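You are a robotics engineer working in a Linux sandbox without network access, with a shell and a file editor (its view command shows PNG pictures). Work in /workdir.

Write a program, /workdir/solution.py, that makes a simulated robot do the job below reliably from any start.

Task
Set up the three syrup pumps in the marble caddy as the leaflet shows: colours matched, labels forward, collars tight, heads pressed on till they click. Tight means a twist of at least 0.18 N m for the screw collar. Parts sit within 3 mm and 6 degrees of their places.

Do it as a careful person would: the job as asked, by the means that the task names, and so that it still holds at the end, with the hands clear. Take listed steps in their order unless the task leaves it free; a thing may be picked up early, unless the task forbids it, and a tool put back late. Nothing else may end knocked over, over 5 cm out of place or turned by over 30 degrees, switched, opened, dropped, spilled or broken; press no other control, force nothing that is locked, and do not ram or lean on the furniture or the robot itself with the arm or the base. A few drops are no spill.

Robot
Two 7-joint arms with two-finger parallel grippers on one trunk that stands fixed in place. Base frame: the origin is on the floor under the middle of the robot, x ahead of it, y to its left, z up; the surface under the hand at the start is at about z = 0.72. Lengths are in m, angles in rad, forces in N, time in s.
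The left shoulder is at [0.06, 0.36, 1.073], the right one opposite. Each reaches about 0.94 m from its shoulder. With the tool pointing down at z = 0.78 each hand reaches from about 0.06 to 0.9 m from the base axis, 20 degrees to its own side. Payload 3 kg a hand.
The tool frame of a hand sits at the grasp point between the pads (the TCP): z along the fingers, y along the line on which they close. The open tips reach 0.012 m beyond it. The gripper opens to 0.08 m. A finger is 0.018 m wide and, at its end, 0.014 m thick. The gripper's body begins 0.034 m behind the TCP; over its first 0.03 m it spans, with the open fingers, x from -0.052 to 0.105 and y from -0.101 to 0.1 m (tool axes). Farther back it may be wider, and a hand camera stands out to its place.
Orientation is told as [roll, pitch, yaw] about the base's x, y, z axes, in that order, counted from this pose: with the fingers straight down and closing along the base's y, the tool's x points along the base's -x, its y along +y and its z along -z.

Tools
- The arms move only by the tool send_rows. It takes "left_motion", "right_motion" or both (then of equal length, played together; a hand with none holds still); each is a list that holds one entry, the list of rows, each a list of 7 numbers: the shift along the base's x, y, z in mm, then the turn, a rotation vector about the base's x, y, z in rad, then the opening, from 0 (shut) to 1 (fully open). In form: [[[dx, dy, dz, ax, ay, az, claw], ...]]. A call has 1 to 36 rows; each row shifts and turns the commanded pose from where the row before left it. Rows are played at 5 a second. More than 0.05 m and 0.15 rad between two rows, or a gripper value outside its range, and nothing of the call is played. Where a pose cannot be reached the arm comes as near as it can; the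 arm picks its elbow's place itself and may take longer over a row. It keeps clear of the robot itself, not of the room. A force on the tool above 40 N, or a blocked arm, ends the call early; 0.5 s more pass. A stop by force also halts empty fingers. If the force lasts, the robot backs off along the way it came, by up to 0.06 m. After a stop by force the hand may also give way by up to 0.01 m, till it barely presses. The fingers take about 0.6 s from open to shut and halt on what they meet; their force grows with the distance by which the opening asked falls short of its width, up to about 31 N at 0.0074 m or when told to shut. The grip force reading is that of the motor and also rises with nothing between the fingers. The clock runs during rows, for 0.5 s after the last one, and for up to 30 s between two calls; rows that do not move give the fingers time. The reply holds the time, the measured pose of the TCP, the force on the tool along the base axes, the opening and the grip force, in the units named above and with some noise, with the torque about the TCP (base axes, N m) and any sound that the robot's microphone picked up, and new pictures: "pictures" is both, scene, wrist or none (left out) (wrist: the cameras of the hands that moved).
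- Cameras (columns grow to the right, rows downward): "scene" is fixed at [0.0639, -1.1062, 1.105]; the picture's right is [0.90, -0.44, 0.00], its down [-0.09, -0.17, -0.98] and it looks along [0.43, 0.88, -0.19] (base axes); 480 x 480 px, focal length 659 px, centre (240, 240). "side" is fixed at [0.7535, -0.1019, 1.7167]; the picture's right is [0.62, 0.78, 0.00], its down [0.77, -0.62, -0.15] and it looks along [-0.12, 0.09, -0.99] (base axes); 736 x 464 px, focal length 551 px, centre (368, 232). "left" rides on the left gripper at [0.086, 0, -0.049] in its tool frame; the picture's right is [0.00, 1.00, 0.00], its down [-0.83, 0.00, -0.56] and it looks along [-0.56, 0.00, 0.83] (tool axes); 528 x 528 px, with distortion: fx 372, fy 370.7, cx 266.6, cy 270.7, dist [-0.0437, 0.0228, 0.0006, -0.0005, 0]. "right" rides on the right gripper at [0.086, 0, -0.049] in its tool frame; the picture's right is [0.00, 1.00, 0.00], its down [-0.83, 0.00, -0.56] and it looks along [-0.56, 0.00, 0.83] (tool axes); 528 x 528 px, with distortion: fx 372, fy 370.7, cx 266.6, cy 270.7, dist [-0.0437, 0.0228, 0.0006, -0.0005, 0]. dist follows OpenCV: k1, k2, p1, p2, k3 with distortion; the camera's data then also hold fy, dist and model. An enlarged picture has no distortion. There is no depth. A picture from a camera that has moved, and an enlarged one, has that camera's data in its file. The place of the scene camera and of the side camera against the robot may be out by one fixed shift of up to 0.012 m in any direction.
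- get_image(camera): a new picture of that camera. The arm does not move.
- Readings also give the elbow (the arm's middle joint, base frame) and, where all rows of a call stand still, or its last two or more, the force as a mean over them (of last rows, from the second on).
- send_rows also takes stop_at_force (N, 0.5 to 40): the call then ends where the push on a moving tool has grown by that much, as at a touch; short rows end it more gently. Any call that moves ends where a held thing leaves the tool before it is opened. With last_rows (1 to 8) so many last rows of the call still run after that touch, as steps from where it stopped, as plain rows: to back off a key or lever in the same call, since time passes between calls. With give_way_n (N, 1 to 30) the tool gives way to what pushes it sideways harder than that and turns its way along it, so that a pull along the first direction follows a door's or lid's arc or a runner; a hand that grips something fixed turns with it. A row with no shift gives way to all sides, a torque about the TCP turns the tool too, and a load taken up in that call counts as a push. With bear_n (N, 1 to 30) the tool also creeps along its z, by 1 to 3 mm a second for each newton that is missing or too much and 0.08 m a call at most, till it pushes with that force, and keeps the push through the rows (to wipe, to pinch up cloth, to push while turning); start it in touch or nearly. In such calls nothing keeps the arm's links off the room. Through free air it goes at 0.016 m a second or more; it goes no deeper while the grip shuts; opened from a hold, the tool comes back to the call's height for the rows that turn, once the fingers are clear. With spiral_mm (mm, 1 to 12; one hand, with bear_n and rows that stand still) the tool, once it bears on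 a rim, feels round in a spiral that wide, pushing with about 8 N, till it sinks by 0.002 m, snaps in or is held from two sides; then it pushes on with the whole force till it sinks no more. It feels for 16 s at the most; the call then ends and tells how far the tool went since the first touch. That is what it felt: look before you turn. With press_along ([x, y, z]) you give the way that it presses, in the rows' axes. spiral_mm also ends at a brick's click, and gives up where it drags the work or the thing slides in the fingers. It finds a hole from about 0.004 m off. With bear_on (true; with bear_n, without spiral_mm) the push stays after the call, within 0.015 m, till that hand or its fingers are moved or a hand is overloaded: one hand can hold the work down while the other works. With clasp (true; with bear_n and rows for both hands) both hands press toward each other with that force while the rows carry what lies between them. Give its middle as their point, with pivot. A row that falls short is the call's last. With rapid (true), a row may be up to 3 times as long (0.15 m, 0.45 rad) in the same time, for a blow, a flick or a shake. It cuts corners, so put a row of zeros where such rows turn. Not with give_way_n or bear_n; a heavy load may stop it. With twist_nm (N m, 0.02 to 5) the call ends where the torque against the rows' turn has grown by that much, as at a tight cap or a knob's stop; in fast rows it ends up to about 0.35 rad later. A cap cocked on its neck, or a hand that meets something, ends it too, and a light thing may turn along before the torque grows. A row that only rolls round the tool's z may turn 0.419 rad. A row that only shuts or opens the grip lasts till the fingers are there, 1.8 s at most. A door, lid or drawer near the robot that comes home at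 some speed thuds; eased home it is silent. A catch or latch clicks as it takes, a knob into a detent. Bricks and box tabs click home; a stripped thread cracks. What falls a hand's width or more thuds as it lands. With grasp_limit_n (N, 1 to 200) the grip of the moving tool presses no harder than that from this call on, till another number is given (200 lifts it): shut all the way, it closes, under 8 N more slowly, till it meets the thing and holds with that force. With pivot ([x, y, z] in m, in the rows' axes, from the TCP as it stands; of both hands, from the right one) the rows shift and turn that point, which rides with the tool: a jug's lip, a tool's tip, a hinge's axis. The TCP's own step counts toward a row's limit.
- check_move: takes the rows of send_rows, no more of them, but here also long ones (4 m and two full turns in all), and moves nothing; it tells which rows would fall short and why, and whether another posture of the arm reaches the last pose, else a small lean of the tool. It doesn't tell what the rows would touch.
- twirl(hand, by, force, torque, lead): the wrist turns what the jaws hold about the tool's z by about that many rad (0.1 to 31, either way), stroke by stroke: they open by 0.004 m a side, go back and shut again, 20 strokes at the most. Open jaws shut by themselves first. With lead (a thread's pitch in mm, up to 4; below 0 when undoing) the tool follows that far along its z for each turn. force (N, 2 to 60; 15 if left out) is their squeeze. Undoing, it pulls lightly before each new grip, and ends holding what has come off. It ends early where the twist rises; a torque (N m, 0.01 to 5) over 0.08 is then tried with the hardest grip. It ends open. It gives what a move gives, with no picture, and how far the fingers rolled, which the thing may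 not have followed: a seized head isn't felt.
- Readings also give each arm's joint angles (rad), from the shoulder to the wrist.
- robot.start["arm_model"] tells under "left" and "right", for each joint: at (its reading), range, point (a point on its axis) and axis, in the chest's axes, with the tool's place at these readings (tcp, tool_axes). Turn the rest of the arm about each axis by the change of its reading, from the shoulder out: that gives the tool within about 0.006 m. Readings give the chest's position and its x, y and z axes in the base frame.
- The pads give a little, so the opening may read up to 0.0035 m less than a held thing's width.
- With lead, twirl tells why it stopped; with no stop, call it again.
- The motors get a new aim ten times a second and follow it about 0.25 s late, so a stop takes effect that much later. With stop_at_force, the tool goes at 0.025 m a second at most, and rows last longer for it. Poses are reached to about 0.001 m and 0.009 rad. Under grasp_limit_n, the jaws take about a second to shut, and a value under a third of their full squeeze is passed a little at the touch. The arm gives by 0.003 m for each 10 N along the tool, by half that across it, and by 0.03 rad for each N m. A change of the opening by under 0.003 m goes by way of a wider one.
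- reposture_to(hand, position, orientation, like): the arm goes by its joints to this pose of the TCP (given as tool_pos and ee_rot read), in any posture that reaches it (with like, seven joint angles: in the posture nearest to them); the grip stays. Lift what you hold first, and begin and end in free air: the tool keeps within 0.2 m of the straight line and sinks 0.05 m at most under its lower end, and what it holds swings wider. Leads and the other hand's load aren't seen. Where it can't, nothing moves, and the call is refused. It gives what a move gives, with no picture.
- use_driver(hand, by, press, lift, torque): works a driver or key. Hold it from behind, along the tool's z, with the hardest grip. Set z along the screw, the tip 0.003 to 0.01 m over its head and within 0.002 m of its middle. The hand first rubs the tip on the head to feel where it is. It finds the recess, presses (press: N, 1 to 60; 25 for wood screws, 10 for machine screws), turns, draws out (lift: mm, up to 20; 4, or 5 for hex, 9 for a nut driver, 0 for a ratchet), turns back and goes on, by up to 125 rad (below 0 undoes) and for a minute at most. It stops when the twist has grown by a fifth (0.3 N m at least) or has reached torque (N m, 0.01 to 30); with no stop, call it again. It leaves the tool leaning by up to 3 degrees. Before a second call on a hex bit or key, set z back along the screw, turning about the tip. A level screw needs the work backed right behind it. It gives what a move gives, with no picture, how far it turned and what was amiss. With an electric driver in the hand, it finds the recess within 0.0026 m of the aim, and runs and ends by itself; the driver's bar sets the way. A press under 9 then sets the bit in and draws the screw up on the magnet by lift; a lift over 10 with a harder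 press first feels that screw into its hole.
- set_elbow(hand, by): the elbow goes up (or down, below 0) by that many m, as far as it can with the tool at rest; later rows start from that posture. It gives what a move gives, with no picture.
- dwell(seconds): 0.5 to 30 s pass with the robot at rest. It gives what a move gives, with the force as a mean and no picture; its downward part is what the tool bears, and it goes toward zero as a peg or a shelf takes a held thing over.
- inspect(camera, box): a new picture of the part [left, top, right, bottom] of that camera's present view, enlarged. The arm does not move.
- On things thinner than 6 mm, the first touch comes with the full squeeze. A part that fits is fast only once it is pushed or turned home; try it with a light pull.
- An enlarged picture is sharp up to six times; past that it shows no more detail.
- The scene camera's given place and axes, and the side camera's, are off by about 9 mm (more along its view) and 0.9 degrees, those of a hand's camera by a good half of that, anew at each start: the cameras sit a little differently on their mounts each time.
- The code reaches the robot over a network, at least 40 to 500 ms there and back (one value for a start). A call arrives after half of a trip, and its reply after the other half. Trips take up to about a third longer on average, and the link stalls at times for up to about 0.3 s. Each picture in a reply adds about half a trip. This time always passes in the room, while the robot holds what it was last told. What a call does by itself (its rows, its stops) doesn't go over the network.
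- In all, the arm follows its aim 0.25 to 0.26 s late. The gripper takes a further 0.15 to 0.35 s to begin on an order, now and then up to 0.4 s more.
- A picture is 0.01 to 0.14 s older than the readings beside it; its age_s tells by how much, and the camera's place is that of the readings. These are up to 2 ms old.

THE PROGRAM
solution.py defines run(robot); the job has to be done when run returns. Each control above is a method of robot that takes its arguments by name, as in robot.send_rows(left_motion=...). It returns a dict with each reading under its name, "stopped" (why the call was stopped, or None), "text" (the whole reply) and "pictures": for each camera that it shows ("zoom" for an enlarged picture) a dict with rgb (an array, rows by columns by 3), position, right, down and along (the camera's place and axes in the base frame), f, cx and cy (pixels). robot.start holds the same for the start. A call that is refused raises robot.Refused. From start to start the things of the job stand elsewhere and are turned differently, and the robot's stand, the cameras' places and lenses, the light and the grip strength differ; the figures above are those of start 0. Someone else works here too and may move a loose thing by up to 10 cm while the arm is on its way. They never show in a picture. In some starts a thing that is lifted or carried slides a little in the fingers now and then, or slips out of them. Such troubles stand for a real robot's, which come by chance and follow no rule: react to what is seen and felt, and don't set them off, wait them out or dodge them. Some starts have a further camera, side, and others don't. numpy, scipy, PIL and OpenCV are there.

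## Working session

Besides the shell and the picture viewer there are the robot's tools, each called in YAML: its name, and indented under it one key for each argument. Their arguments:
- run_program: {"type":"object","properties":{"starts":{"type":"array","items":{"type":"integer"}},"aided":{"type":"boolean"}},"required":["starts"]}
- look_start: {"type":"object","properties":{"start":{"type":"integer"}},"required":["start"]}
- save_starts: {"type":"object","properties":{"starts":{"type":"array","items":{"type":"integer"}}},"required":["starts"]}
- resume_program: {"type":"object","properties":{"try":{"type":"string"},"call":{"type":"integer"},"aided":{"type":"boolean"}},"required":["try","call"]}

Start 0 reads:
t: 0.0
left_tool_pos: [0.4836, 0.2122, 1.0033]
left_ee_rot: [0.0, 0.0, 0.0]
left_force: [-0.9, -0.3, -0.1]
left_ft_torque: [-0.03, 0.01, 0.0]
left_gripper_width: 0.0801
left_grasp_force: 0.0
left_joint angles: [0.197, -0.208, 0.138, 2.489, 0.037, 0.857, 0.307]
left_elbow: [0.0733, 0.3431, 1.3976]
right_tool_pos: [0.5418, -0.1886, 1.0227]
right_ee_rot: [0.0, 0.0, 0.002]
right_force: [0.0, -0.4, 0.0]
right_ft_torque: [0.0, 0.01, 0.02]
right_gripper_width: 0.0798
right_grasp_force: 0.1
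right_joint angles: [0.26, -0.052, 0.08, 2.262, 0.005, 0.93, 0.337]
right_elbow: [0.1217, -0.3362, 1.3937]
chest position: [-0.0001, -0.0, 1.0729]
chest axes: [[1.0, 0.0004, 0.0], [-0.0004, 1.0, 0.0], [0.0, 0.0, 1.0]]
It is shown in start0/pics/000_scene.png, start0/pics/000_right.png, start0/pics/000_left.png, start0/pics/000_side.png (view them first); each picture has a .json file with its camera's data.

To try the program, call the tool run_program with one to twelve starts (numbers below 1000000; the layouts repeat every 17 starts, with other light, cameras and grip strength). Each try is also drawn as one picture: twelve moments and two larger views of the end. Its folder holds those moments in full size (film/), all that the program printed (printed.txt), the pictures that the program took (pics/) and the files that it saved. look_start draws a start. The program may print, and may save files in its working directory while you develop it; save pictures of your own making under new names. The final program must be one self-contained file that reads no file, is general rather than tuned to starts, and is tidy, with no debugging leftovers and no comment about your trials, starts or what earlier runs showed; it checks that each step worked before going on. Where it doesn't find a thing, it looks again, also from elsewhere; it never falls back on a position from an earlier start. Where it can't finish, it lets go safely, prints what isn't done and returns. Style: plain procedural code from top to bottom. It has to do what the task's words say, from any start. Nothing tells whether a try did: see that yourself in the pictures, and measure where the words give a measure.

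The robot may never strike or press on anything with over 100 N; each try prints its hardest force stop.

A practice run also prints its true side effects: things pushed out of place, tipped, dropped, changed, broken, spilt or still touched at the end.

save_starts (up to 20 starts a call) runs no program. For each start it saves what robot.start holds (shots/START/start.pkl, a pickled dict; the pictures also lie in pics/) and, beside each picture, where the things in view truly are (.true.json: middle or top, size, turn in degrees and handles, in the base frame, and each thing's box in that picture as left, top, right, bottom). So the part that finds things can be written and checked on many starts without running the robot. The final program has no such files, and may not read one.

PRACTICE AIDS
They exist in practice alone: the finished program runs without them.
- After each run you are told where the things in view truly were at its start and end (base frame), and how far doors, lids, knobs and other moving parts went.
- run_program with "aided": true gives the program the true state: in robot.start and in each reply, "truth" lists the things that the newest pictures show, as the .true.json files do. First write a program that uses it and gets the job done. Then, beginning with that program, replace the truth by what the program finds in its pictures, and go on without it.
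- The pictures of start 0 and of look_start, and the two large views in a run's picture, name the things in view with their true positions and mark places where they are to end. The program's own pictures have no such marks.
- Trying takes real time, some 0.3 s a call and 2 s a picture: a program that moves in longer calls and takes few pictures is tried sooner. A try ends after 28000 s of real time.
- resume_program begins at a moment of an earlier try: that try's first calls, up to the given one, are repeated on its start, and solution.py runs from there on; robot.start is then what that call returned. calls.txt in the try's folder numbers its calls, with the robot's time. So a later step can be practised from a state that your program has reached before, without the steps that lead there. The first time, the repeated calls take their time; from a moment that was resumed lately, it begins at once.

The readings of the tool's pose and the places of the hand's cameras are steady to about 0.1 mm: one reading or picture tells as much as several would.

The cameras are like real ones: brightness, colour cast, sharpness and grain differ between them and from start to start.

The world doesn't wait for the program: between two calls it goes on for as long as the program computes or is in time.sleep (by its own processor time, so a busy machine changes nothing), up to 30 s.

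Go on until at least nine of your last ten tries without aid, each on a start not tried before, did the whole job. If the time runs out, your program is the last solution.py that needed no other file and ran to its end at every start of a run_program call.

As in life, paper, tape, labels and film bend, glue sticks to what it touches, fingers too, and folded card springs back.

```bash
cd /workdir; ls -laR . | head -50; cat start0/pics/*.json; nproc; free -g; python3 -V; pip list 2>/dev/null
```

```text
.:
total 16
drwxr-xr-x  4 agent agent 4096 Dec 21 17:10 .
drwxr-xr-x 22 root  root  4096 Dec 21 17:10 ..
drwxr-xr-x  2 agent agent 4096 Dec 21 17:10 pics
drwxr-xr-x  3 agent agent 4096 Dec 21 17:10 start0

./pics:
total 8
drwxr-xr-x 2 agent agent 4096 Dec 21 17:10 .
drwxr-xr-x 4 agent agent 4096 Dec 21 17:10 ..

./start0:
total 12
drwxr-xr-x 3 agent agent 4096 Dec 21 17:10 .
drwxr-xr-x 4 agent agent 4096 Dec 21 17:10 ..
drwxr-xr-x 2 agent agent 4096 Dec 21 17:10 pics

./start0/pics:
total 1648
drwxr-xr-x 2 agent agent   4096 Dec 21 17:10 .
drwxr-xr-x 3 agent agent   4096 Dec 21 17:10 ..
-rw-r--r-- 1 agent agent    261 Jan  1  1970 000_left.json
-rw-r--r-- 1 agent agent 337864 Jan  1  1970 000_left.png
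-rw-r--r-- 1 agent agent    276 Jan  1  1970 000_right.json
-rw-r--r-- 1 agent agent 388374 Jan  1  1970 000_right.png
-rw-r--r-- 1 agent agent    195 Jan  1  1970 000_scene.json
-rw-r--r-- 1 agent agent 371931 Jan  1  1970 000_scene.png
-rw-r--r-- 1 agent agent    197 Jan  1  1970 000_side.json
-rw-r--r-- 1 agent agent 560217 Jan  1  1970 000_side.png
{"position": [0.3973, 0.212, 1.0528], "right": [-0.0, 1.0, -0.0], "down": [0.827, 0.0, 0.5622], "along": [0.5622, -0.0, -0.827], "f": 372.0, "cx": 266.6, "cy": 270.7, "fy": 370.7, "dist": [-0.0437, 0.0228, 0.0006, -0.0005, 0], "model": "radial", "age_s": 0.036}{"position": [0.4563, -0.1883, 1.071], "right": [-0.0002, 1.0, -0.0002], "down": [0.8267, 0.0003, 0.5627], "along": [0.5627, -0.0001, -0.8267], "f": 372.0, "cx": 266.6, "cy": 270.7, "fy": 370.7, "dist": [-0.0437, 0.0228, 0.0006, -0.0005, 0], "model": "radial", "age_s": 0.025}{"position": [0.0639, -1.1062, 1.105], "right": [0.8978, -0.4404, 0.0], "down": [-0.0853, -0.174, -0.981], "along": [0.432, 0.8808, -0.1938], "f": 659.4, "cx": 240.0, "cy": 240.0, "age_s": 0.127}{"position": [0.7535, -0.1019, 1.7167], "right": [0.6245, 0.781, 0.0], "down": [0.7721, -0.6173, -0.1513], "along": [-0.1181, 0.0945, -0.9885], "f": 550.7, "cx": 368.0, "cy": 232.0, "age_s": 0.077}2
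               total        used        free      shared  buff/cache   available
Mem:               3           0           3           0           0           3
Swap:              0           0           0
Python 3.13.15
```

View /workdir/start0/pics/000_scene.png

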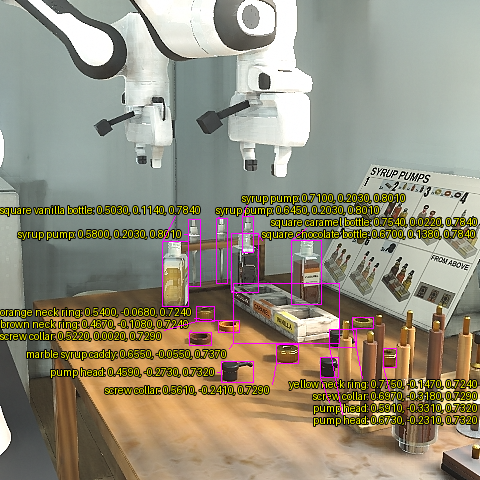

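View /workdir/start0/pics/000_side.png

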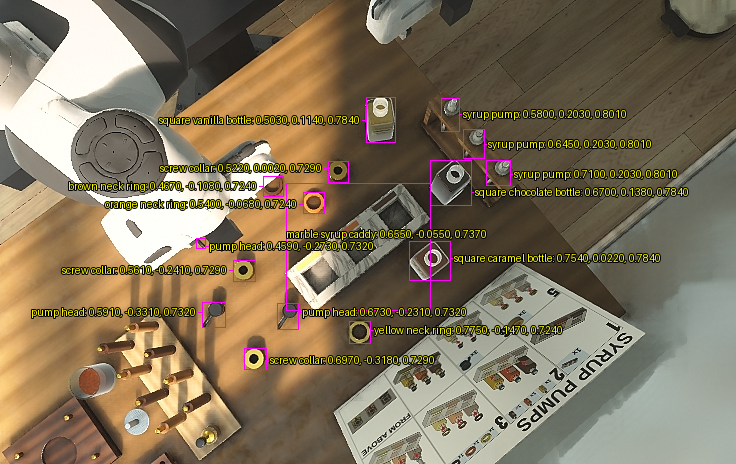

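View /workdir/start0/pics/000_left.png

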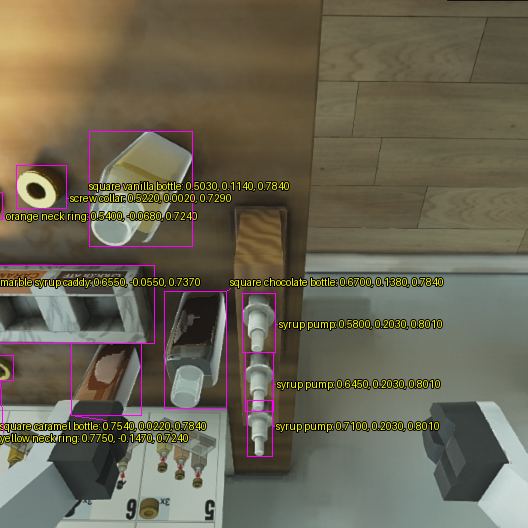

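View /workdir/start0/pics/000_right.png

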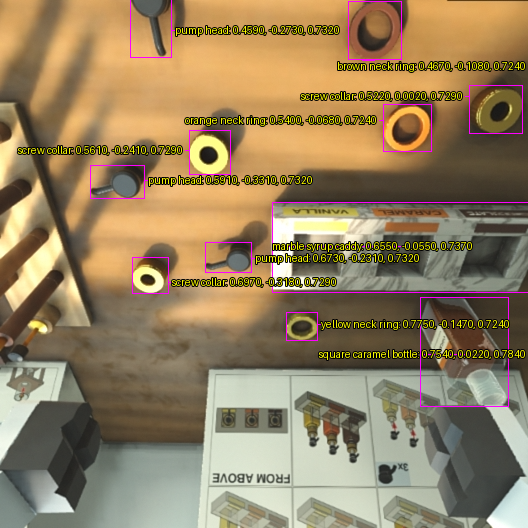

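save_starts:
  starts: [0,1,2,3,4,5,6,7,8,9,10,11,12,13,14,15,16]

```text
shots/0: start.pkl, pics/000_scene.true.json, pics/000_right.true.json, pics/000_left.true.json, pics/000_side.true.json
shots/1: start.pkl, pics/000_scene.true.json, pics/000_right.true.json, pics/000_left.true.json, pics/000_side.true.json
shots/2: start.pkl, pics/000_scene.true.json, pics/000_right.true.json, pics/000_left.true.json, pics/000_side.true.json
shots/3: start.pkl, pics/000_scene.true.json, pics/000_right.true.json, pics/000_left.true.json, pics/000_side.true.json
shots/4: start.pkl, pics/000_scene.true.json, pics/000_right.true.json, pics/000_left.true.json, pics/000_side.true.json
shots/5: start.pkl, pics/000_scene.true.json, pics/000_right.true.json, pics/000_left.true.json, pics/000_side.true.json
shots/6: start.pkl, pics/000_scene.true.json, pics/000_right.true.json, pics/000_left.true.json, pics/000_side.true.json
shots/7: start.pkl, pics/000_scene.true.json, pics/000_right.true.json, pics/000_left.true.json, pics/000_side.true.json
shots/8: start.pkl, pics/000_scene.true.json, pics/000_right.true.json, pics/000_left.true.json, pics/000_side.true.json
shots/9: start.pkl, pics/000_scene.true.json, pics/000_right.true.json, pics/000_left.true.json, pics/000_side.true.json
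shots/10: start.pkl, pics/000_scene.true.json, pics/000_right.true.json, pics/000_left.true.json, pics/000_side.true.json
shots/11: start.pkl, pics/000_scene.true.json, pics/000_right.true.json, pics/000_left.true.json, pics/000_side.true.json
shots/12: start.pkl, pics/000_scene.true.json, pics/000_right.true.json, pics/000_left.true.json, pics/000_side.true.json
shots/13: start.pkl, pics/000_scene.true.json, pics/000_right.true.json, pics/000_left.true.json, pics/000_side.true.json
shots/14: start.pkl, pics/000_scene.true.json, pics/000_right.true.json, pics/000_left.true.json, pics/000_side.true.json
shots/15: start.pkl, pics/000_scene.true.json, pics/000_right.true.json, pics/000_left.true.json, pics/000_side.true.json
shots/16: start.pkl, pics/000_scene.true.json, pics/000_right.true.json, pics/000_left.true.json, pics/000_side.true.json
```

```bash
cd /workdir; ls -R shots | head -40; cat shots/0/pics/*side*.true.json; python3 -c "
import numpy, scipy, cv2, PIL; print(numpy.__version__, scipy.__version__, cv2.__version__, PIL.__version__)
import pickle
s=pickle.load(open('shots/0/start.pkl','rb'))
for k,v in s.items():
    if k!='pictures': print(k, v)
for k,v in s['pictures'].items(): print(k, {a:(b if a!='rgb' else b.shape) for a,b in v.items()})
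"; python3 -c "import matplotlib" ; python3 -c "import torch"; python3 -c "import sklearn"; which gcc g++ cc
```

```text
shots:
0
1
10
11
12
13
14
15
16
2
3
4
5
6
7
8
9

shots/0:
pics
start.pkl

shots/0/pics:
000_left.json
000_left.png
000_left.true.json
000_right.json
000_right.png
000_right.true.json
000_scene.json
000_scene.png
000_scene.true.json
000_side.json
000_side.png
000_side.true.json

shots/1:
pics
start.pkl
{"time_s": 0.0, "things": [{"name": "marble syrup caddy", "centre": [0.655, -0.055, 0.737], "size": [0.26, 0.084, 0.034], "yaw": -90.0, "tilt": 0, "foot_top_z": [0.72, 0.754], "box": [286, 183, 430, 310]}, {"name": "square chocolate bottle", "centre": [0.67, 0.138, 0.784], "size": [0.046, 0.046, 0.128], "yaw": 92.0, "tilt": 0, "foot_top_z": [0.72, 0.848], "box": [430, 160, 471, 205]}, {"name": "brown neck ring", "centre": [0.467, -0.108, 0.724], "size": [0.038, 0.038, 0.009], "yaw": -105.0, "tilt": 0, "foot_top_z": [0.72, 0.729], "box": [263, 176, 283, 196]}, {"name": "syrup pump", "centre": [0.58, 0.203, 0.801], "size": [0.024, 0.024, 0.146], "yaw": -90.0, "tilt": 0, "foot_top_z": [0.728, 0.874], "box": [441, 98, 459, 131]}, {"name": "square caramel bottle", "centre": [0.754, 0.022, 0.784], "size": [0.046, 0.046, 0.128], "yaw": 0.0, "tilt": 0, "foot_top_z": [0.72, 0.848], "box": [409, 241, 450, 280]}, {"name": "orange neck ring", "centre": [0.54, -0.068, 0.724], "size": [0.038, 0.038, 0.009], "yaw": -141.0, "tilt": 0, "foot_top_z": [0.72, 0.729], "box": [303, 192, 324, 213]}, {"name": "syrup pump", "centre": [0.645, 0.203, 0.801], "size": [0.024, 0.024, 0.146], "yaw": -90.0, "tilt": 0, "foot_top_z": [0.728, 0.874], "box": [463, 129, 484, 158]}, {"name": "square vanilla bottle", "centre": [0.503, 0.114, 0.784], "size": [0.046, 0.046, 0.128], "yaw": 60.0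, "tilt": 0, "foot_top_z": [0.72, 0.848], "box": [366, 97, 395, 142]}, {"name": "yellow neck ring", "centre": [0.775, -0.147, 0.724], "size": [0.038, 0.038, 0.009], "yaw": 0.0, "tilt": 0, "foot_top_z": [0.72, 0.729], "box": [349, 321, 370, 343]}, {"name": "syrup pump", "centre": [0.71, 0.203, 0.801], "size": [0.024, 0.024, 0.146], "yaw": -90.0, "tilt": 0, "foot_top_z": [0.728, 0.874], "box": [486, 160, 510, 185]}, {"name": "screw collar", "centre": [0.697, -0.318, 0.729], "size": [0.035, 0.035, 0.019], "yaw": -134.0, "tilt": 0, "foot_top_z": [0.72, 0.739], "box": [244, 348, 266, 369]}, {"name": "pump head", "centre": [0.591, -0.331, 0.732], "size": [0.026, 0.051, 0.024], "yaw": 15.0, "tilt": 0, "foot_top_z": [0.72, 0.744], "box": [202, 302, 225, 327]}, {"name": "screw collar", "centre": [0.561, -0.241, 0.729], "size": [0.035, 0.035, 0.019], "yaw": -19.0, "tilt": 0, "foot_top_z": [0.72, 0.739], "box": [233, 260, 255, 281]}, {"name": "pump head", "centre": [0.459, -0.273, 0.732], "size": [0.026, 0.051, 0.024], "yaw": 94.0, "tilt": 0, "foot_top_z": [0.72, 0.744], "box": [196, 238, 205, 248]}, {"name": "screw collar", "centre": [0.522, 0.002, 0.729], "size": [0.035, 0.035, 0.019], "yaw": -136.0, "tilt": 0, "foot_top_z": [0.72, 0.739], "box": [328, 161, 348, 182]}, {"name": "pump head", "centre": [0.673, -0.231, 0.732], "size": [0.026, 0.051, 0.024], "yaw": 18.0, "tilt": 0, "foot_top_z": [0.72, 0.744], "box": [277, 303, 298, 329]}]}2.3.5 1.16.1 4.12.0 12.3.0
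stopped None
text t: 0.0
left_tool_pos: [0.4836, 0.2122, 1.0033]
left_ee_rot: [0.0, 0.0, 0.0]
left_force: [-0.9, -0.3, -0.1]
left_ft_torque: [-0.03, 0.01, 0.0]
left_gripper_width: 0.0801
left_grasp_force: 0.0
left_joint angles: [0.197, -0.208, 0.138, 2.489, 0.037, 0.857, 0.307]
left_elbow: [0.0733, 0.3431, 1.3976]
right_tool_pos: [0.5418, -0.1886, 1.0227]
right_ee_rot: [0.0, 0.0, 0.002]
right_force: [0.0, -0.4, 0.0]
right_ft_torque: [0.0, 0.01, 0.02]
right_gripper_width: 0.0798
right_grasp_force: 0.1
right_joint angles: [0.26, -0.052, 0.08, 2.262, 0.005, 0.93, 0.337]
right_elbow: [0.1217, -0.3362, 1.3937]
chest position: [-0.0001, -0.0, 1.0729]
chest axes: [[1.0, 0.0004, 0.0], [-0.0004, 1.0, 0.0], [0.0, 0.0, 1.0]]
t 0.0
left_tool_pos [0.4836, 0.2122, 1.0033]
left_ee_rot [0.0, 0.0, 0.0]
left_force [-0.9, -0.3, -0.1]
left_ft_torque [-0.03, 0.01, 0.0]
left_gripper_width 0.0801
left_grasp_force 0.0
left_joint angles [0.197, -0.208, 0.138, 2.489, 0.037, 0.857, 0.307]
left_elbow [0.0733, 0.3431, 1.3976]
right_tool_pos [0.5418, -0.1886, 1.0227]
right_ee_rot [0.0, 0.0, 0.002]
right_force [0.0, -0.4, 0.0]
right_ft_torque [0.0, 0.01, 0.02]
right_gripper_width 0.0798
right_grasp_force 0.1
right_joint angles [0.26, -0.052, 0.08, 2.262, 0.005, 0.93, 0.337]
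right_elbow [0.1217, -0.3362, 1.3937]
chest position [-0.0001, -0.0, 1.0729]
chest axes [[1.0, 0.0004, 0.0], [-0.0004, 1.0, 0.0], [0.0, 0.0, 1.0]]
arm_model {'left': {'at': [0.19775, -0.207, 0.13718, 2.48936, 0.03718, 0.85748, 0.30805], 'range': [[-2.86234, 2.86234], [-1.72788, 1.72788], [-2.86234, 2.86234], [0.10472, 3.03687], [-2.86234, 2.86234], [-0.57596, 3.12414], [-3.64774, 2.07694]], 'point': [[0.06, 0.36, 0.0], [0.06, 0.36, 0.0], [-0.0037, 0.3728, 0.3093], [0.0725, 0.346, 0.3261], [0.3998, 0.2388, 0.1372], [0.3998, 0.2388, 0.1372], [0.4837, 0.2121, 0.0302]], 'axis': [[0.0, 0.0, -1.0], [0.1965, 0.9805, 0.0], [0.2015, -0.0404, -0.9787], [0.3258, 0.945, 0.0281], [-0.7208, 0.229, 0.6543], [0.3028, 0.953, 0.0], [0.0, 0.0, 1.0]], 'slides': [False, False, False, False, False, False, False], 'tcp': [0.4837, 0.2121, -0.0698], 'tool_axes': [[-1.0, -0.0003, 0.0], [-0.0003, 1.0, 0.0], [0.0, 0.0, -1.0]]}, 'right': {'at': [0.25988, -0.05219, 0.08098, 2.26264, 0.00524, 0.93096, 0.33702], 'range': [[-2.86234, 2.86234], [-1.72788, 1.72788], [-2.86234, 2.86234], [0.10472, 3.03687], [-2.86234, 2.86234], [-0.57596, 3.12414], [-3.64774, 2.07694]], 'point': [[0.06, -0.36, 0.0], [0.06, -0.36, 0.0], [0.0441, -0.3642, 0.3156], [0.1217, -0.3367, 0.3199], [0.4587, -0.2179, 0.1568], [0.4587, -0.2179, 0.1568], [0.5418, -0.1888, 0.0498]], 'axis': [[0.0, 0.0, 1.0], [-0.2569, 0.9664, 0.0], [-0.0504, -0.0134, 0.9986], [-0.3342, 0.9425, -0.0042], [0.757, 0.2657, -0.597], [-0.3312, 0.9436, 0.0], [0.0001, 0.0, -1.0]], 'slides': [False, False, False, False, False, False, False], 'tcp': [0.5418, -0.1888, -0.0502], 'tool_axes': [[-1.0, -0.0005, -0.0001], [-0.0005, 1.0, 0.0], [0.0001, 0.0, -1.0]]}}
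scene {'position': array([ 0.0639, -1.1062,  1.105 ]), 'right': array([ 0.8978, -0.4404,  0.    ]), 'down': array([-0.0853, -0.174 , -0.981 ]), 'along': array([ 0.432 ,  0.8808, -0.1938]), 'f': 659.4, 'cx': 240.0, 'cy': 240.0, 'age_s': 0.127, 'rgb': (480, 480, 3)}
right {'position': array([ 0.4563, -0.1883,  1.071 ]), 'right': array([-2.e-04,  1.e+00, -2.e-04]), 'down': array([8.267e-01, 3.000e-04, 5.627e-01]), 'along': array([ 5.627e-01, -1.000e-04, -8.267e-01]), 'f': 372.0, 'cx': 266.6, 'cy': 270.7, 'fy': 370.7, 'dist': array([-0.0437,  0.0228,  0.0006, -0.0005,  0.    ]), 'model': 'radial', 'age_s': 0.025, 'rgb': (528, 528, 3)}
left {'position': array([0.3973, 0.212 , 1.0528]), 'right': array([-0.,  1., -0.]), 'down': array([0.827 , 0.    , 0.5622]), 'along': array([ 0.5622, -0.    , -0.827 ]), 'f': 372.0, 'cx': 266.6, 'cy': 270.7, 'fy': 370.7, 'dist': array([-0.0437,  0.0228,  0.0006, -0.0005,  0.    ]), 'model': 'radial', 'age_s': 0.036, 'rgb': (528, 528, 3)}
side {'position': array([ 0.7535, -0.1019,  1.7167]), 'right': array([0.6245, 0.781 , 0.    ]), 'down': array([ 0.7721, -0.6173, -0.1513]), 'along': array([-0.1181,  0.0945, -0.9885]), 'f': 550.7, 'cx': 368.0, 'cy': 232.0, 'age_s': 0.077, 'rgb': (464, 736, 3)}Traceback (most recent call last):
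  File "<string>", line 1, in <module>
    import matplotlib
ModuleNotFoundError: No module named 'matplotlib'
Traceback (most recent call last):
  File "<string>", line 1, in <module>
    import torch
ModuleNotFoundError: No module named 'torch'
Traceback (most recent call last):
  File "<string>", line 1, in <module>
    import sklearn
ModuleNotFoundError: No module named 'sklearn'
which: no gcc in (/usr/local/sbin:/usr/local/bin:/usr/sbin:/usr/bin:/sbin:/bin)
which: no g++ in (/usr/local/sbin:/usr/local/bin:/usr/sbin:/usr/bin:/sbin:/bin)
which: no cc in (/usr/local/sbin:/usr/local/bin:/usr/sbin:/usr/bin:/sbin:/bin)
```

```bash
cd /workdir; mkdir -p tmp; cat > tmp/m.py <<'E'
import pickle, json, glob, numpy as np
from PIL import Image
for cam in ['scene','side','left','right']:
    ims=[]
    for s in range(17):
        st=pickle.load(open(f'shots/{s}/start.pkl','rb'))
        if cam in st['pictures']: ims.append(Image.fromarray(st['pictures'][cam]['rgb']))
        else: ims.append(Image.new('RGB',(100,100)))
    w=max(i.size[0] for i in ims); h=max(i.size[1] for i in ims)
    for part in range(2):
        sub=ims[part*9:part*9+9]
        M=Image.new('RGB',(w*3,h*3))
        for k,i in enumerate(sub): M.paste(i,((k%3)*w,(k//3)*h))
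        M.save(f'tmp/m_{cam}_{part}.png')
for s in range(17):
    T={}
    st=pickle.load(open(f'shots/{s}/start.pkl','rb'))
    for f in glob.glob(f'shots/{s}/pics/*.true.json'):
        for t in json.load(open(f))['things']:
            T[(t['name'],tuple(t['centre']))]=t
    print('START',s,len(T),st['left_tool_pos'],st['right_tool_pos'], {k:v['rgb'].shape for k,v in st['pictures'].items()})
    print('  '+'; '.join(f"{k[0].replace('square ','').replace('marble syrup ','').replace(' bottle','B').replace(' neck ring','R').replace('screw ','').replace('syrup ','').replace('pump head','head')} {k[1][0]:.3f},{k[1][1]:.3f} {T[k]['yaw']:.0f}" for k in sorted(T)))
    print('  ', {(k[0][:12],tuple(T[k]['size']),tuple(T[k]['foot_top_z'])) for k in T if 'caddy' in k[0] or 'vanilla' in k[0] or 'syrup pump' in k[0]})
E
python3 tmp/m.py
```

```text
START 0 16 [0.4836, 0.2122, 1.0033] [0.5418, -0.1886, 1.0227] {'scene': (480, 480, 3), 'right': (528, 528, 3), 'left': (528, 528, 3), 'side': (464, 736, 3)}
  brownR 0.467,-0.108 -105; caddy 0.655,-0.055 -90; orangeR 0.540,-0.068 -141; head 0.459,-0.273 94; head 0.591,-0.331 15; head 0.673,-0.231 18; collar 0.522,0.002 -136; collar 0.561,-0.241 -19; collar 0.697,-0.318 -134; caramelB 0.754,0.022 0; chocolateB 0.670,0.138 92; vanillaB 0.503,0.114 60; pump 0.580,0.203 -90; pump 0.645,0.203 -90; pump 0.710,0.203 -90; yellowR 0.775,-0.147 0
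   {('marble syrup', (0.26, 0.084, 0.034), (0.72, 0.754)), ('square vanil', (0.046, 0.046, 0.128), (0.72, 0.848)), ('syrup pump', (0.024, 0.024, 0.146), (0.728, 0.874))}
START 1 16 [0.4559, 0.3716, 1.0344] [0.4789, -0.0779, 1.0301] {'scene': (480, 480, 3), 'right': (528, 528, 3), 'left': (528, 528, 3), 'side': (464, 736, 3)}
  brownR 0.831,0.022 -159; caddy 0.703,0.087 -93; orangeR 0.853,0.109 18; head 0.448,-0.063 43; head 0.603,0.014 22; head 0.849,-0.147 50; collar 0.661,-0.102 116; collar 0.743,-0.121 149; collar 0.794,0.083 -99; caramelB 0.612,0.108 12; chocolateB 0.447,0.307 15; vanillaB 0.820,0.189 -165; pump 0.558,0.288 -77; pump 0.621,0.303 -77; pump 0.684,0.318 -77; yellowR 0.524,-0.065 41
   {('marble syrup', (0.26, 0.084, 0.034), (0.72, 0.754)), ('square vanil', (0.046, 0.046, 0.128), (0.72, 0.848)), ('syrup pump', (0.024, 0.024, 0.146), (0.728, 0.874))}
START 2 16 [0.4366, 0.3986, 1.024] [0.4086, -0.0387, 1.057] {'scene': (480, 480, 3), 'right': (528, 528, 3), 'left': (528, 528, 3), 'side': (464, 736, 3)}
  brownR 0.436,0.101 52; caddy 0.653,0.101 -90; orangeR 0.787,0.251 -171; head 0.587,-0.099 46; head 0.663,-0.082 -170; head 0.723,-0.120 126; collar 0.458,-0.109 -131; collar 0.746,0.050 94; collar 0.755,0.194 -3; caramelB 0.747,-0.044 111; chocolateB 0.435,0.030 -176; vanillaB 0.544,0.161 -95; pump 0.463,0.320 -87; pump 0.528,0.323 -87; pump 0.593,0.326 -87; yellowR 0.691,0.337 -1
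   {('marble syrup', (0.26, 0.084, 0.034), (0.72, 0.754)), ('square vanil', (0.046, 0.046, 0.128), (0.72, 0.848)), ('syrup pump', (0.024, 0.024, 0.146), (0.728, 0.874))}
START 3 16 [0.546, 0.3426, 1.0341] [0.6368, -0.2093, 1.0381] {'scene': (480, 480, 3), 'right': (528, 528, 3), 'left': (528, 528, 3), 'side': (464, 736, 3)}
  brownR 0.679,-0.027 -26; caddy 0.803,-0.014 83; orangeR 0.584,0.065 175; head 0.549,-0.340 85; head 0.592,-0.143 -75; head 0.683,-0.241 12; collar 0.601,-0.076 -83; collar 0.803,-0.255 -80; collar 0.903,-0.291 -133; caramelB 0.776,0.177 -67; chocolateB 0.598,0.156 -93; vanillaB 0.681,0.050 -8; pump 0.600,0.251 -87; pump 0.665,0.254 -87; pump 0.730,0.257 -87; yellowR 0.620,-0.310 -164
   {('marble syrup', (0.26, 0.084, 0.034), (0.72, 0.754)), ('square vanil', (0.046, 0.046, 0.128), (0.72, 0.848)), ('syrup pump', (0.024, 0.024, 0.146), (0.728, 0.874))}
START 4 16 [0.4759, 0.2098, 1.0327] [0.5857, -0.2448, 1.0244] {'scene': (480, 480, 3), 'right': (528, 528, 3), 'left': (528, 528, 3), 'side': (464, 736, 3)}
  brownR 0.698,0.160 26; caddy 0.625,-0.029 -86; orangeR 0.454,-0.025 -110; head 0.688,-0.311 124; head 0.773,-0.093 -61; head 0.821,-0.229 72; collar 0.467,-0.250 36; collar 0.638,-0.205 -67; collar 0.706,-0.211 89; caramelB 0.499,0.109 -166; chocolateB 0.765,-0.020 -161; vanillaB 0.727,0.056 -68; pump 0.574,0.256 -92; pump 0.639,0.254 -92; pump 0.704,0.252 -92; yellowR 0.539,-0.230 -33
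   {('marble syrup', (0.26, 0.084, 0.034), (0.72, 0.754)), ('square vanil', (0.046, 0.046, 0.128), (0.72, 0.848)), ('syrup pump', (0.024, 0.024, 0.146), (0.728, 0.874))}
START 5 16 [0.5607, 0.2248, 1.0016] [0.5448, -0.3166, 1.0548] {'scene': (480, 480, 3), 'right': (528, 528, 3), 'left': (528, 528, 3), 'side': (464, 736, 3)}
  brownR 0.577,0.027 -137; caddy 0.671,-0.056 -92; orangeR 0.540,-0.187 -147; head 0.447,-0.269 -161; head 0.669,-0.359 -93; head 0.780,-0.298 119; collar 0.474,0.062 11; collar 0.701,-0.258 13; collar 0.759,-0.035 90; caramelB 0.473,0.169 42; chocolateB 0.726,0.124 23; vanillaB 0.784,-0.147 -52; pump 0.581,0.203 -92; pump 0.646,0.202 -92; pump 0.711,0.200 -92; yellowR 0.537,-0.278 -36
   {('marble syrup', (0.26, 0.084, 0.034), (0.72, 0.754)), ('square vanil', (0.046, 0.046, 0.128), (0.72, 0.848)), ('syrup pump', (0.024, 0.024, 0.146), (0.728, 0.874))}
START 6 16 [0.6381, 0.2728, 1.0799] [0.6512, -0.2265, 1.0242] {'scene': (480, 480, 3), 'right': (528, 528, 3), 'left': (528, 528, 3), 'side': (464, 736, 3)}
  brownR 0.825,-0.143 51; caddy 0.689,-0.070 -90; orangeR 0.606,0.075 9; head 0.457,0.001 66; head 0.463,-0.199 -42; head 0.813,-0.202 -85; collar 0.460,-0.344 -48; collar 0.596,-0.065 46; collar 0.787,-0.042 -131; caramelB 0.820,0.123 171; chocolateB 0.486,-0.068 109; vanillaB 0.839,0.033 -65; pump 0.745,0.208 -91; pump 0.810,0.206 -91; pump 0.875,0.205 -91; yellowR 0.588,-0.238 110
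   {('marble syrup', (0.26, 0.084, 0.034), (0.72, 0.754)), ('square vanil', (0.046, 0.046, 0.128), (0.72, 0.848)), ('syrup pump', (0.024, 0.024, 0.146), (0.728, 0.874))}
START 7 16 [0.5308, 0.3351, 0.9944] [0.6652, -0.2145, 1.0102] {'scene': (480, 480, 3), 'right': (528, 528, 3), 'left': (528, 528, 3), 'side': (464, 736, 3)}
  brownR 0.570,-0.051 -6; caddy 0.676,-0.022 -90; orangeR 0.771,-0.076 80; head 0.581,-0.219 109; head 0.711,-0.211 115; head 0.840,-0.164 118; collar 0.478,0.059 -61; collar 0.591,0.020 -149; collar 0.778,0.070 -3; caramelB 0.742,0.178 -180; chocolateB 0.470,0.137 163; vanillaB 0.561,-0.132 -75; pump 0.630,0.253 -90; pump 0.695,0.253 -90; pump 0.760,0.253 -90; yellowR 0.812,-0.007 -35
   {('marble syrup', (0.26, 0.084, 0.034), (0.72, 0.754)), ('square vanil', (0.046, 0.046, 0.128), (0.72, 0.848)), ('syrup pump', (0.024, 0.024, 0.146), (0.728, 0.874))}
START 8 16 [0.5085, 0.2853, 1.0593] [0.4682, -0.2427, 1.0388] {'scene': (480, 480, 3), 'right': (528, 528, 3), 'left': (528, 528, 3), 'side': (464, 736, 3)}
  brownR 0.520,-0.012 -66; caddy 0.629,-0.034 -94; orangeR 0.630,-0.259 -22; head 0.434,-0.106 -11; head 0.448,-0.304 60; head 0.751,-0.284 165; collar 0.522,-0.197 86; collar 0.599,-0.344 105; collar 0.715,-0.353 12; caramelB 0.395,-0.016 -69; chocolateB 0.764,0.027 -132; vanillaB 0.408,0.122 117; pump 0.497,0.197 -91; pump 0.562,0.197 -91; pump 0.627,0.196 -91; yellowR 0.750,-0.146 -160
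   {('marble syrup', (0.26, 0.084, 0.034), (0.72, 0.754)), ('square vanil', (0.046, 0.046, 0.128), (0.72, 0.848)), ('syrup pump', (0.024, 0.024, 0.146), (0.728, 0.874))}
START 9 16 [0.4901, 0.2709, 1.0923] [0.4937, -0.185, 1.0109] {'scene': (480, 480, 3), 'right': (528, 528, 3), 'left': (528, 528, 3), 'side': (464, 736, 3)}
  brownR 0.834,-0.203 104; caddy 0.539,-0.025 164; orangeR 0.834,0.002 -30; head 0.581,-0.139 -78; head 0.699,-0.352 103; head 0.814,-0.095 111; collar 0.484,-0.221 54; collar 0.740,-0.228 26; collar 0.846,-0.352 132; caramelB 0.733,0.087 65; chocolateB 0.837,0.150 1; vanillaB 0.729,-0.029 158; pump 0.552,0.185 -88; pump 0.617,0.187 -88; pump 0.682,0.190 -88; yellowR 0.635,-0.227 24
   {('marble syrup', (0.26, 0.084, 0.034), (0.72, 0.754)), ('square vanil', (0.046, 0.046, 0.128), (0.72, 0.848)), ('syrup pump', (0.024, 0.024, 0.146), (0.728, 0.874))}
START 10 16 [0.5492, 0.2062, 1.0702] [0.6184, -0.2472, 1.0183] {'scene': (480, 480, 3), 'right': (528, 528, 3), 'left': (528, 528, 3), 'side': (464, 736, 3)}
  brownR 0.806,-0.326 175; caddy 0.658,-0.061 -81; orangeR 0.519,0.056 53; head 0.601,-0.344 -15; head 0.778,-0.117 163; head 0.829,-0.259 39; collar 0.528,-0.137 -176; collar 0.604,-0.259 -14; collar 0.817,0.115 73; caramelB 0.450,0.073 5; chocolateB 0.815,0.003 -32; vanillaB 0.622,0.125 -115; pump 0.624,0.203 -90; pump 0.689,0.203 -90; pump 0.754,0.204 -90; yellowR 0.748,-0.252 -48
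   {('marble syrup', (0.26, 0.084, 0.034), (0.72, 0.754)), ('square vanil', (0.046, 0.046, 0.128), (0.72, 0.848)), ('syrup pump', (0.024, 0.024, 0.146), (0.728, 0.874))}
START 11 16 [0.559, 0.3116, 0.9991] [0.5794, -0.207, 1.0603] {'scene': (480, 480, 3), 'right': (528, 528, 3), 'left': (528, 528, 3), 'side': (464, 736, 3)}
  brownR 0.657,0.123 -1; caddy 0.683,-0.069 -88; orangeR 0.535,-0.276 163; head 0.570,-0.342 -70; head 0.778,-0.254 13; head 0.827,-0.159 37; collar 0.441,-0.039 -80; collar 0.655,-0.308 -5; collar 0.827,-0.328 76; caramelB 0.780,-0.003 -2; chocolateB 0.752,0.123 143; vanillaB 0.823,-0.081 -134; pump 0.630,0.203 -90; pump 0.695,0.203 -90; pump 0.760,0.203 -90; yellowR 0.580,-0.025 1
   {('marble syrup', (0.26, 0.084, 0.034), (0.72, 0.754)), ('square vanil', (0.046, 0.046, 0.128), (0.72, 0.848)), ('syrup pump', (0.024, 0.024, 0.146), (0.728, 0.874))}
START 12 16 [0.445, 0.2614, 0.9874] [0.6237, -0.2206, 1.0132] {'scene': (480, 480, 3), 'right': (528, 528, 3), 'left': (528, 528, 3), 'side': (464, 736, 3)}
  brownR 0.476,-0.018 96; caddy 0.658,0.020 -95; orangeR 0.448,0.080 -65; head 0.445,-0.136 50; head 0.645,-0.172 129; head 0.763,-0.217 -68; collar 0.542,-0.076 -158; collar 0.562,-0.196 -111; collar 0.745,-0.034 92; caramelB 0.796,0.205 -132; chocolateB 0.766,0.105 -141; vanillaB 0.488,0.150 -176; pump 0.530,0.240 -95; pump 0.595,0.234 -95; pump 0.659,0.229 -95; yellowR 0.556,0.116 163
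   {('marble syrup', (0.26, 0.084, 0.034), (0.72, 0.754)), ('square vanil', (0.046, 0.046, 0.128), (0.72, 0.848)), ('syrup pump', (0.024, 0.024, 0.146), (0.728, 0.874))}
START 13 16 [0.4563, 0.2355, 1.0092] [0.6467, -0.2082, 0.9851] {'scene': (480, 480, 3), 'right': (528, 528, 3), 'left': (528, 528, 3), 'side': (464, 736, 3)}
  brownR 0.522,-0.196 161; caddy 0.701,0.052 99; orangeR 0.785,-0.126 -27; head 0.568,0.043 -44; head 0.680,-0.316 112; head 0.872,-0.261 33; collar 0.416,0.060 83; collar 0.592,-0.272 61; collar 0.713,-0.185 -129; caramelB 0.389,0.145 -175; chocolateB 0.810,0.253 29; vanillaB 0.563,-0.059 47; pump 0.581,0.229 -88; pump 0.646,0.231 -88; pump 0.711,0.234 -88; yellowR 0.591,0.129 -111
   {('marble syrup', (0.26, 0.084, 0.034), (0.72, 0.754)), ('square vanil', (0.046, 0.046, 0.128), (0.72, 0.848)), ('syrup pump', (0.024, 0.024, 0.146), (0.728, 0.874))}
START 14 16 [0.5453, 0.2235, 1.0105] [0.5525, -0.2684, 1.0819] {'scene': (480, 480, 3), 'right': (528, 528, 3), 'left': (528, 528, 3), 'side': (464, 736, 3)}
  brownR 0.386,-0.329 -154; caddy 0.655,-0.055 -90; orangeR 0.418,0.055 -79; head 0.487,-0.175 -167; head 0.597,-0.328 165; head 0.692,-0.336 -52; collar 0.551,-0.252 -73; collar 0.576,-0.056 47; collar 0.774,-0.149 91; caramelB 0.757,-0.052 28; chocolateB 0.558,0.049 16; vanillaB 0.766,0.044 -67; pump 0.604,0.173 -89; pump 0.669,0.174 -89; pump 0.734,0.175 -89; yellowR 0.468,0.133 132
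   {('marble syrup', (0.26, 0.084, 0.034), (0.72, 0.754)), ('square vanil', (0.046, 0.046, 0.128), (0.72, 0.848)), ('syrup pump', (0.024, 0.024, 0.146), (0.728, 0.874))}
START 15 16 [0.5956, 0.2191, 1.0137] [0.61, -0.2711, 1.0678] {'scene': (480, 480, 3), 'right': (528, 528, 3), 'left': (528, 528, 3), 'side': (464, 736, 3)}
  brownR 0.471,0.184 91; caddy 0.619,-0.014 -92; orangeR 0.745,-0.125 137; head 0.362,-0.054 -90; head 0.505,-0.172 13; head 0.852,-0.299 60; collar 0.605,-0.215 -90; collar 0.672,-0.183 17; collar 0.765,-0.211 -157; caramelB 0.737,-0.036 171; chocolateB 0.730,0.031 96; vanillaB 0.430,0.000 -90; pump 0.552,0.252 -92; pump 0.617,0.250 -92; pump 0.682,0.247 -92; yellowR 0.524,0.044 24
   {('marble syrup', (0.26, 0.084, 0.034), (0.72, 0.754)), ('square vanil', (0.046, 0.046, 0.128), (0.72, 0.848)), ('syrup pump', (0.024, 0.024, 0.146), (0.728, 0.874))}
START 16 16 [0.5681, 0.2323, 0.9861] [0.5982, -0.3236, 1.0372] {'scene': (480, 480, 3), 'right': (528, 528, 3), 'left': (528, 528, 3), 'side': (464, 736, 3)}
  brownR 0.745,-0.171 16; caddy 0.635,-0.078 -87; orangeR 0.533,-0.264 -63; head 0.422,-0.286 -131; head 0.554,-0.353 80; head 0.736,-0.253 -52; collar 0.545,-0.152 -78; collar 0.596,-0.288 -91; collar 0.769,-0.005 68; caramelB 0.491,0.114 92; chocolateB 0.461,-0.165 10; vanillaB 0.436,0.003 122; pump 0.643,0.198 -88; pump 0.707,0.200 -88; pump 0.772,0.203 -88; yellowR 0.375,0.088 147
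   {('marble syrup', (0.26, 0.084, 0.034), (0.72, 0.754)), ('square vanil', (0.046, 0.046, 0.128), (0.72, 0.848)), ('syrup pump', (0.024, 0.024, 0.146), (0.728, 0.874))}
```

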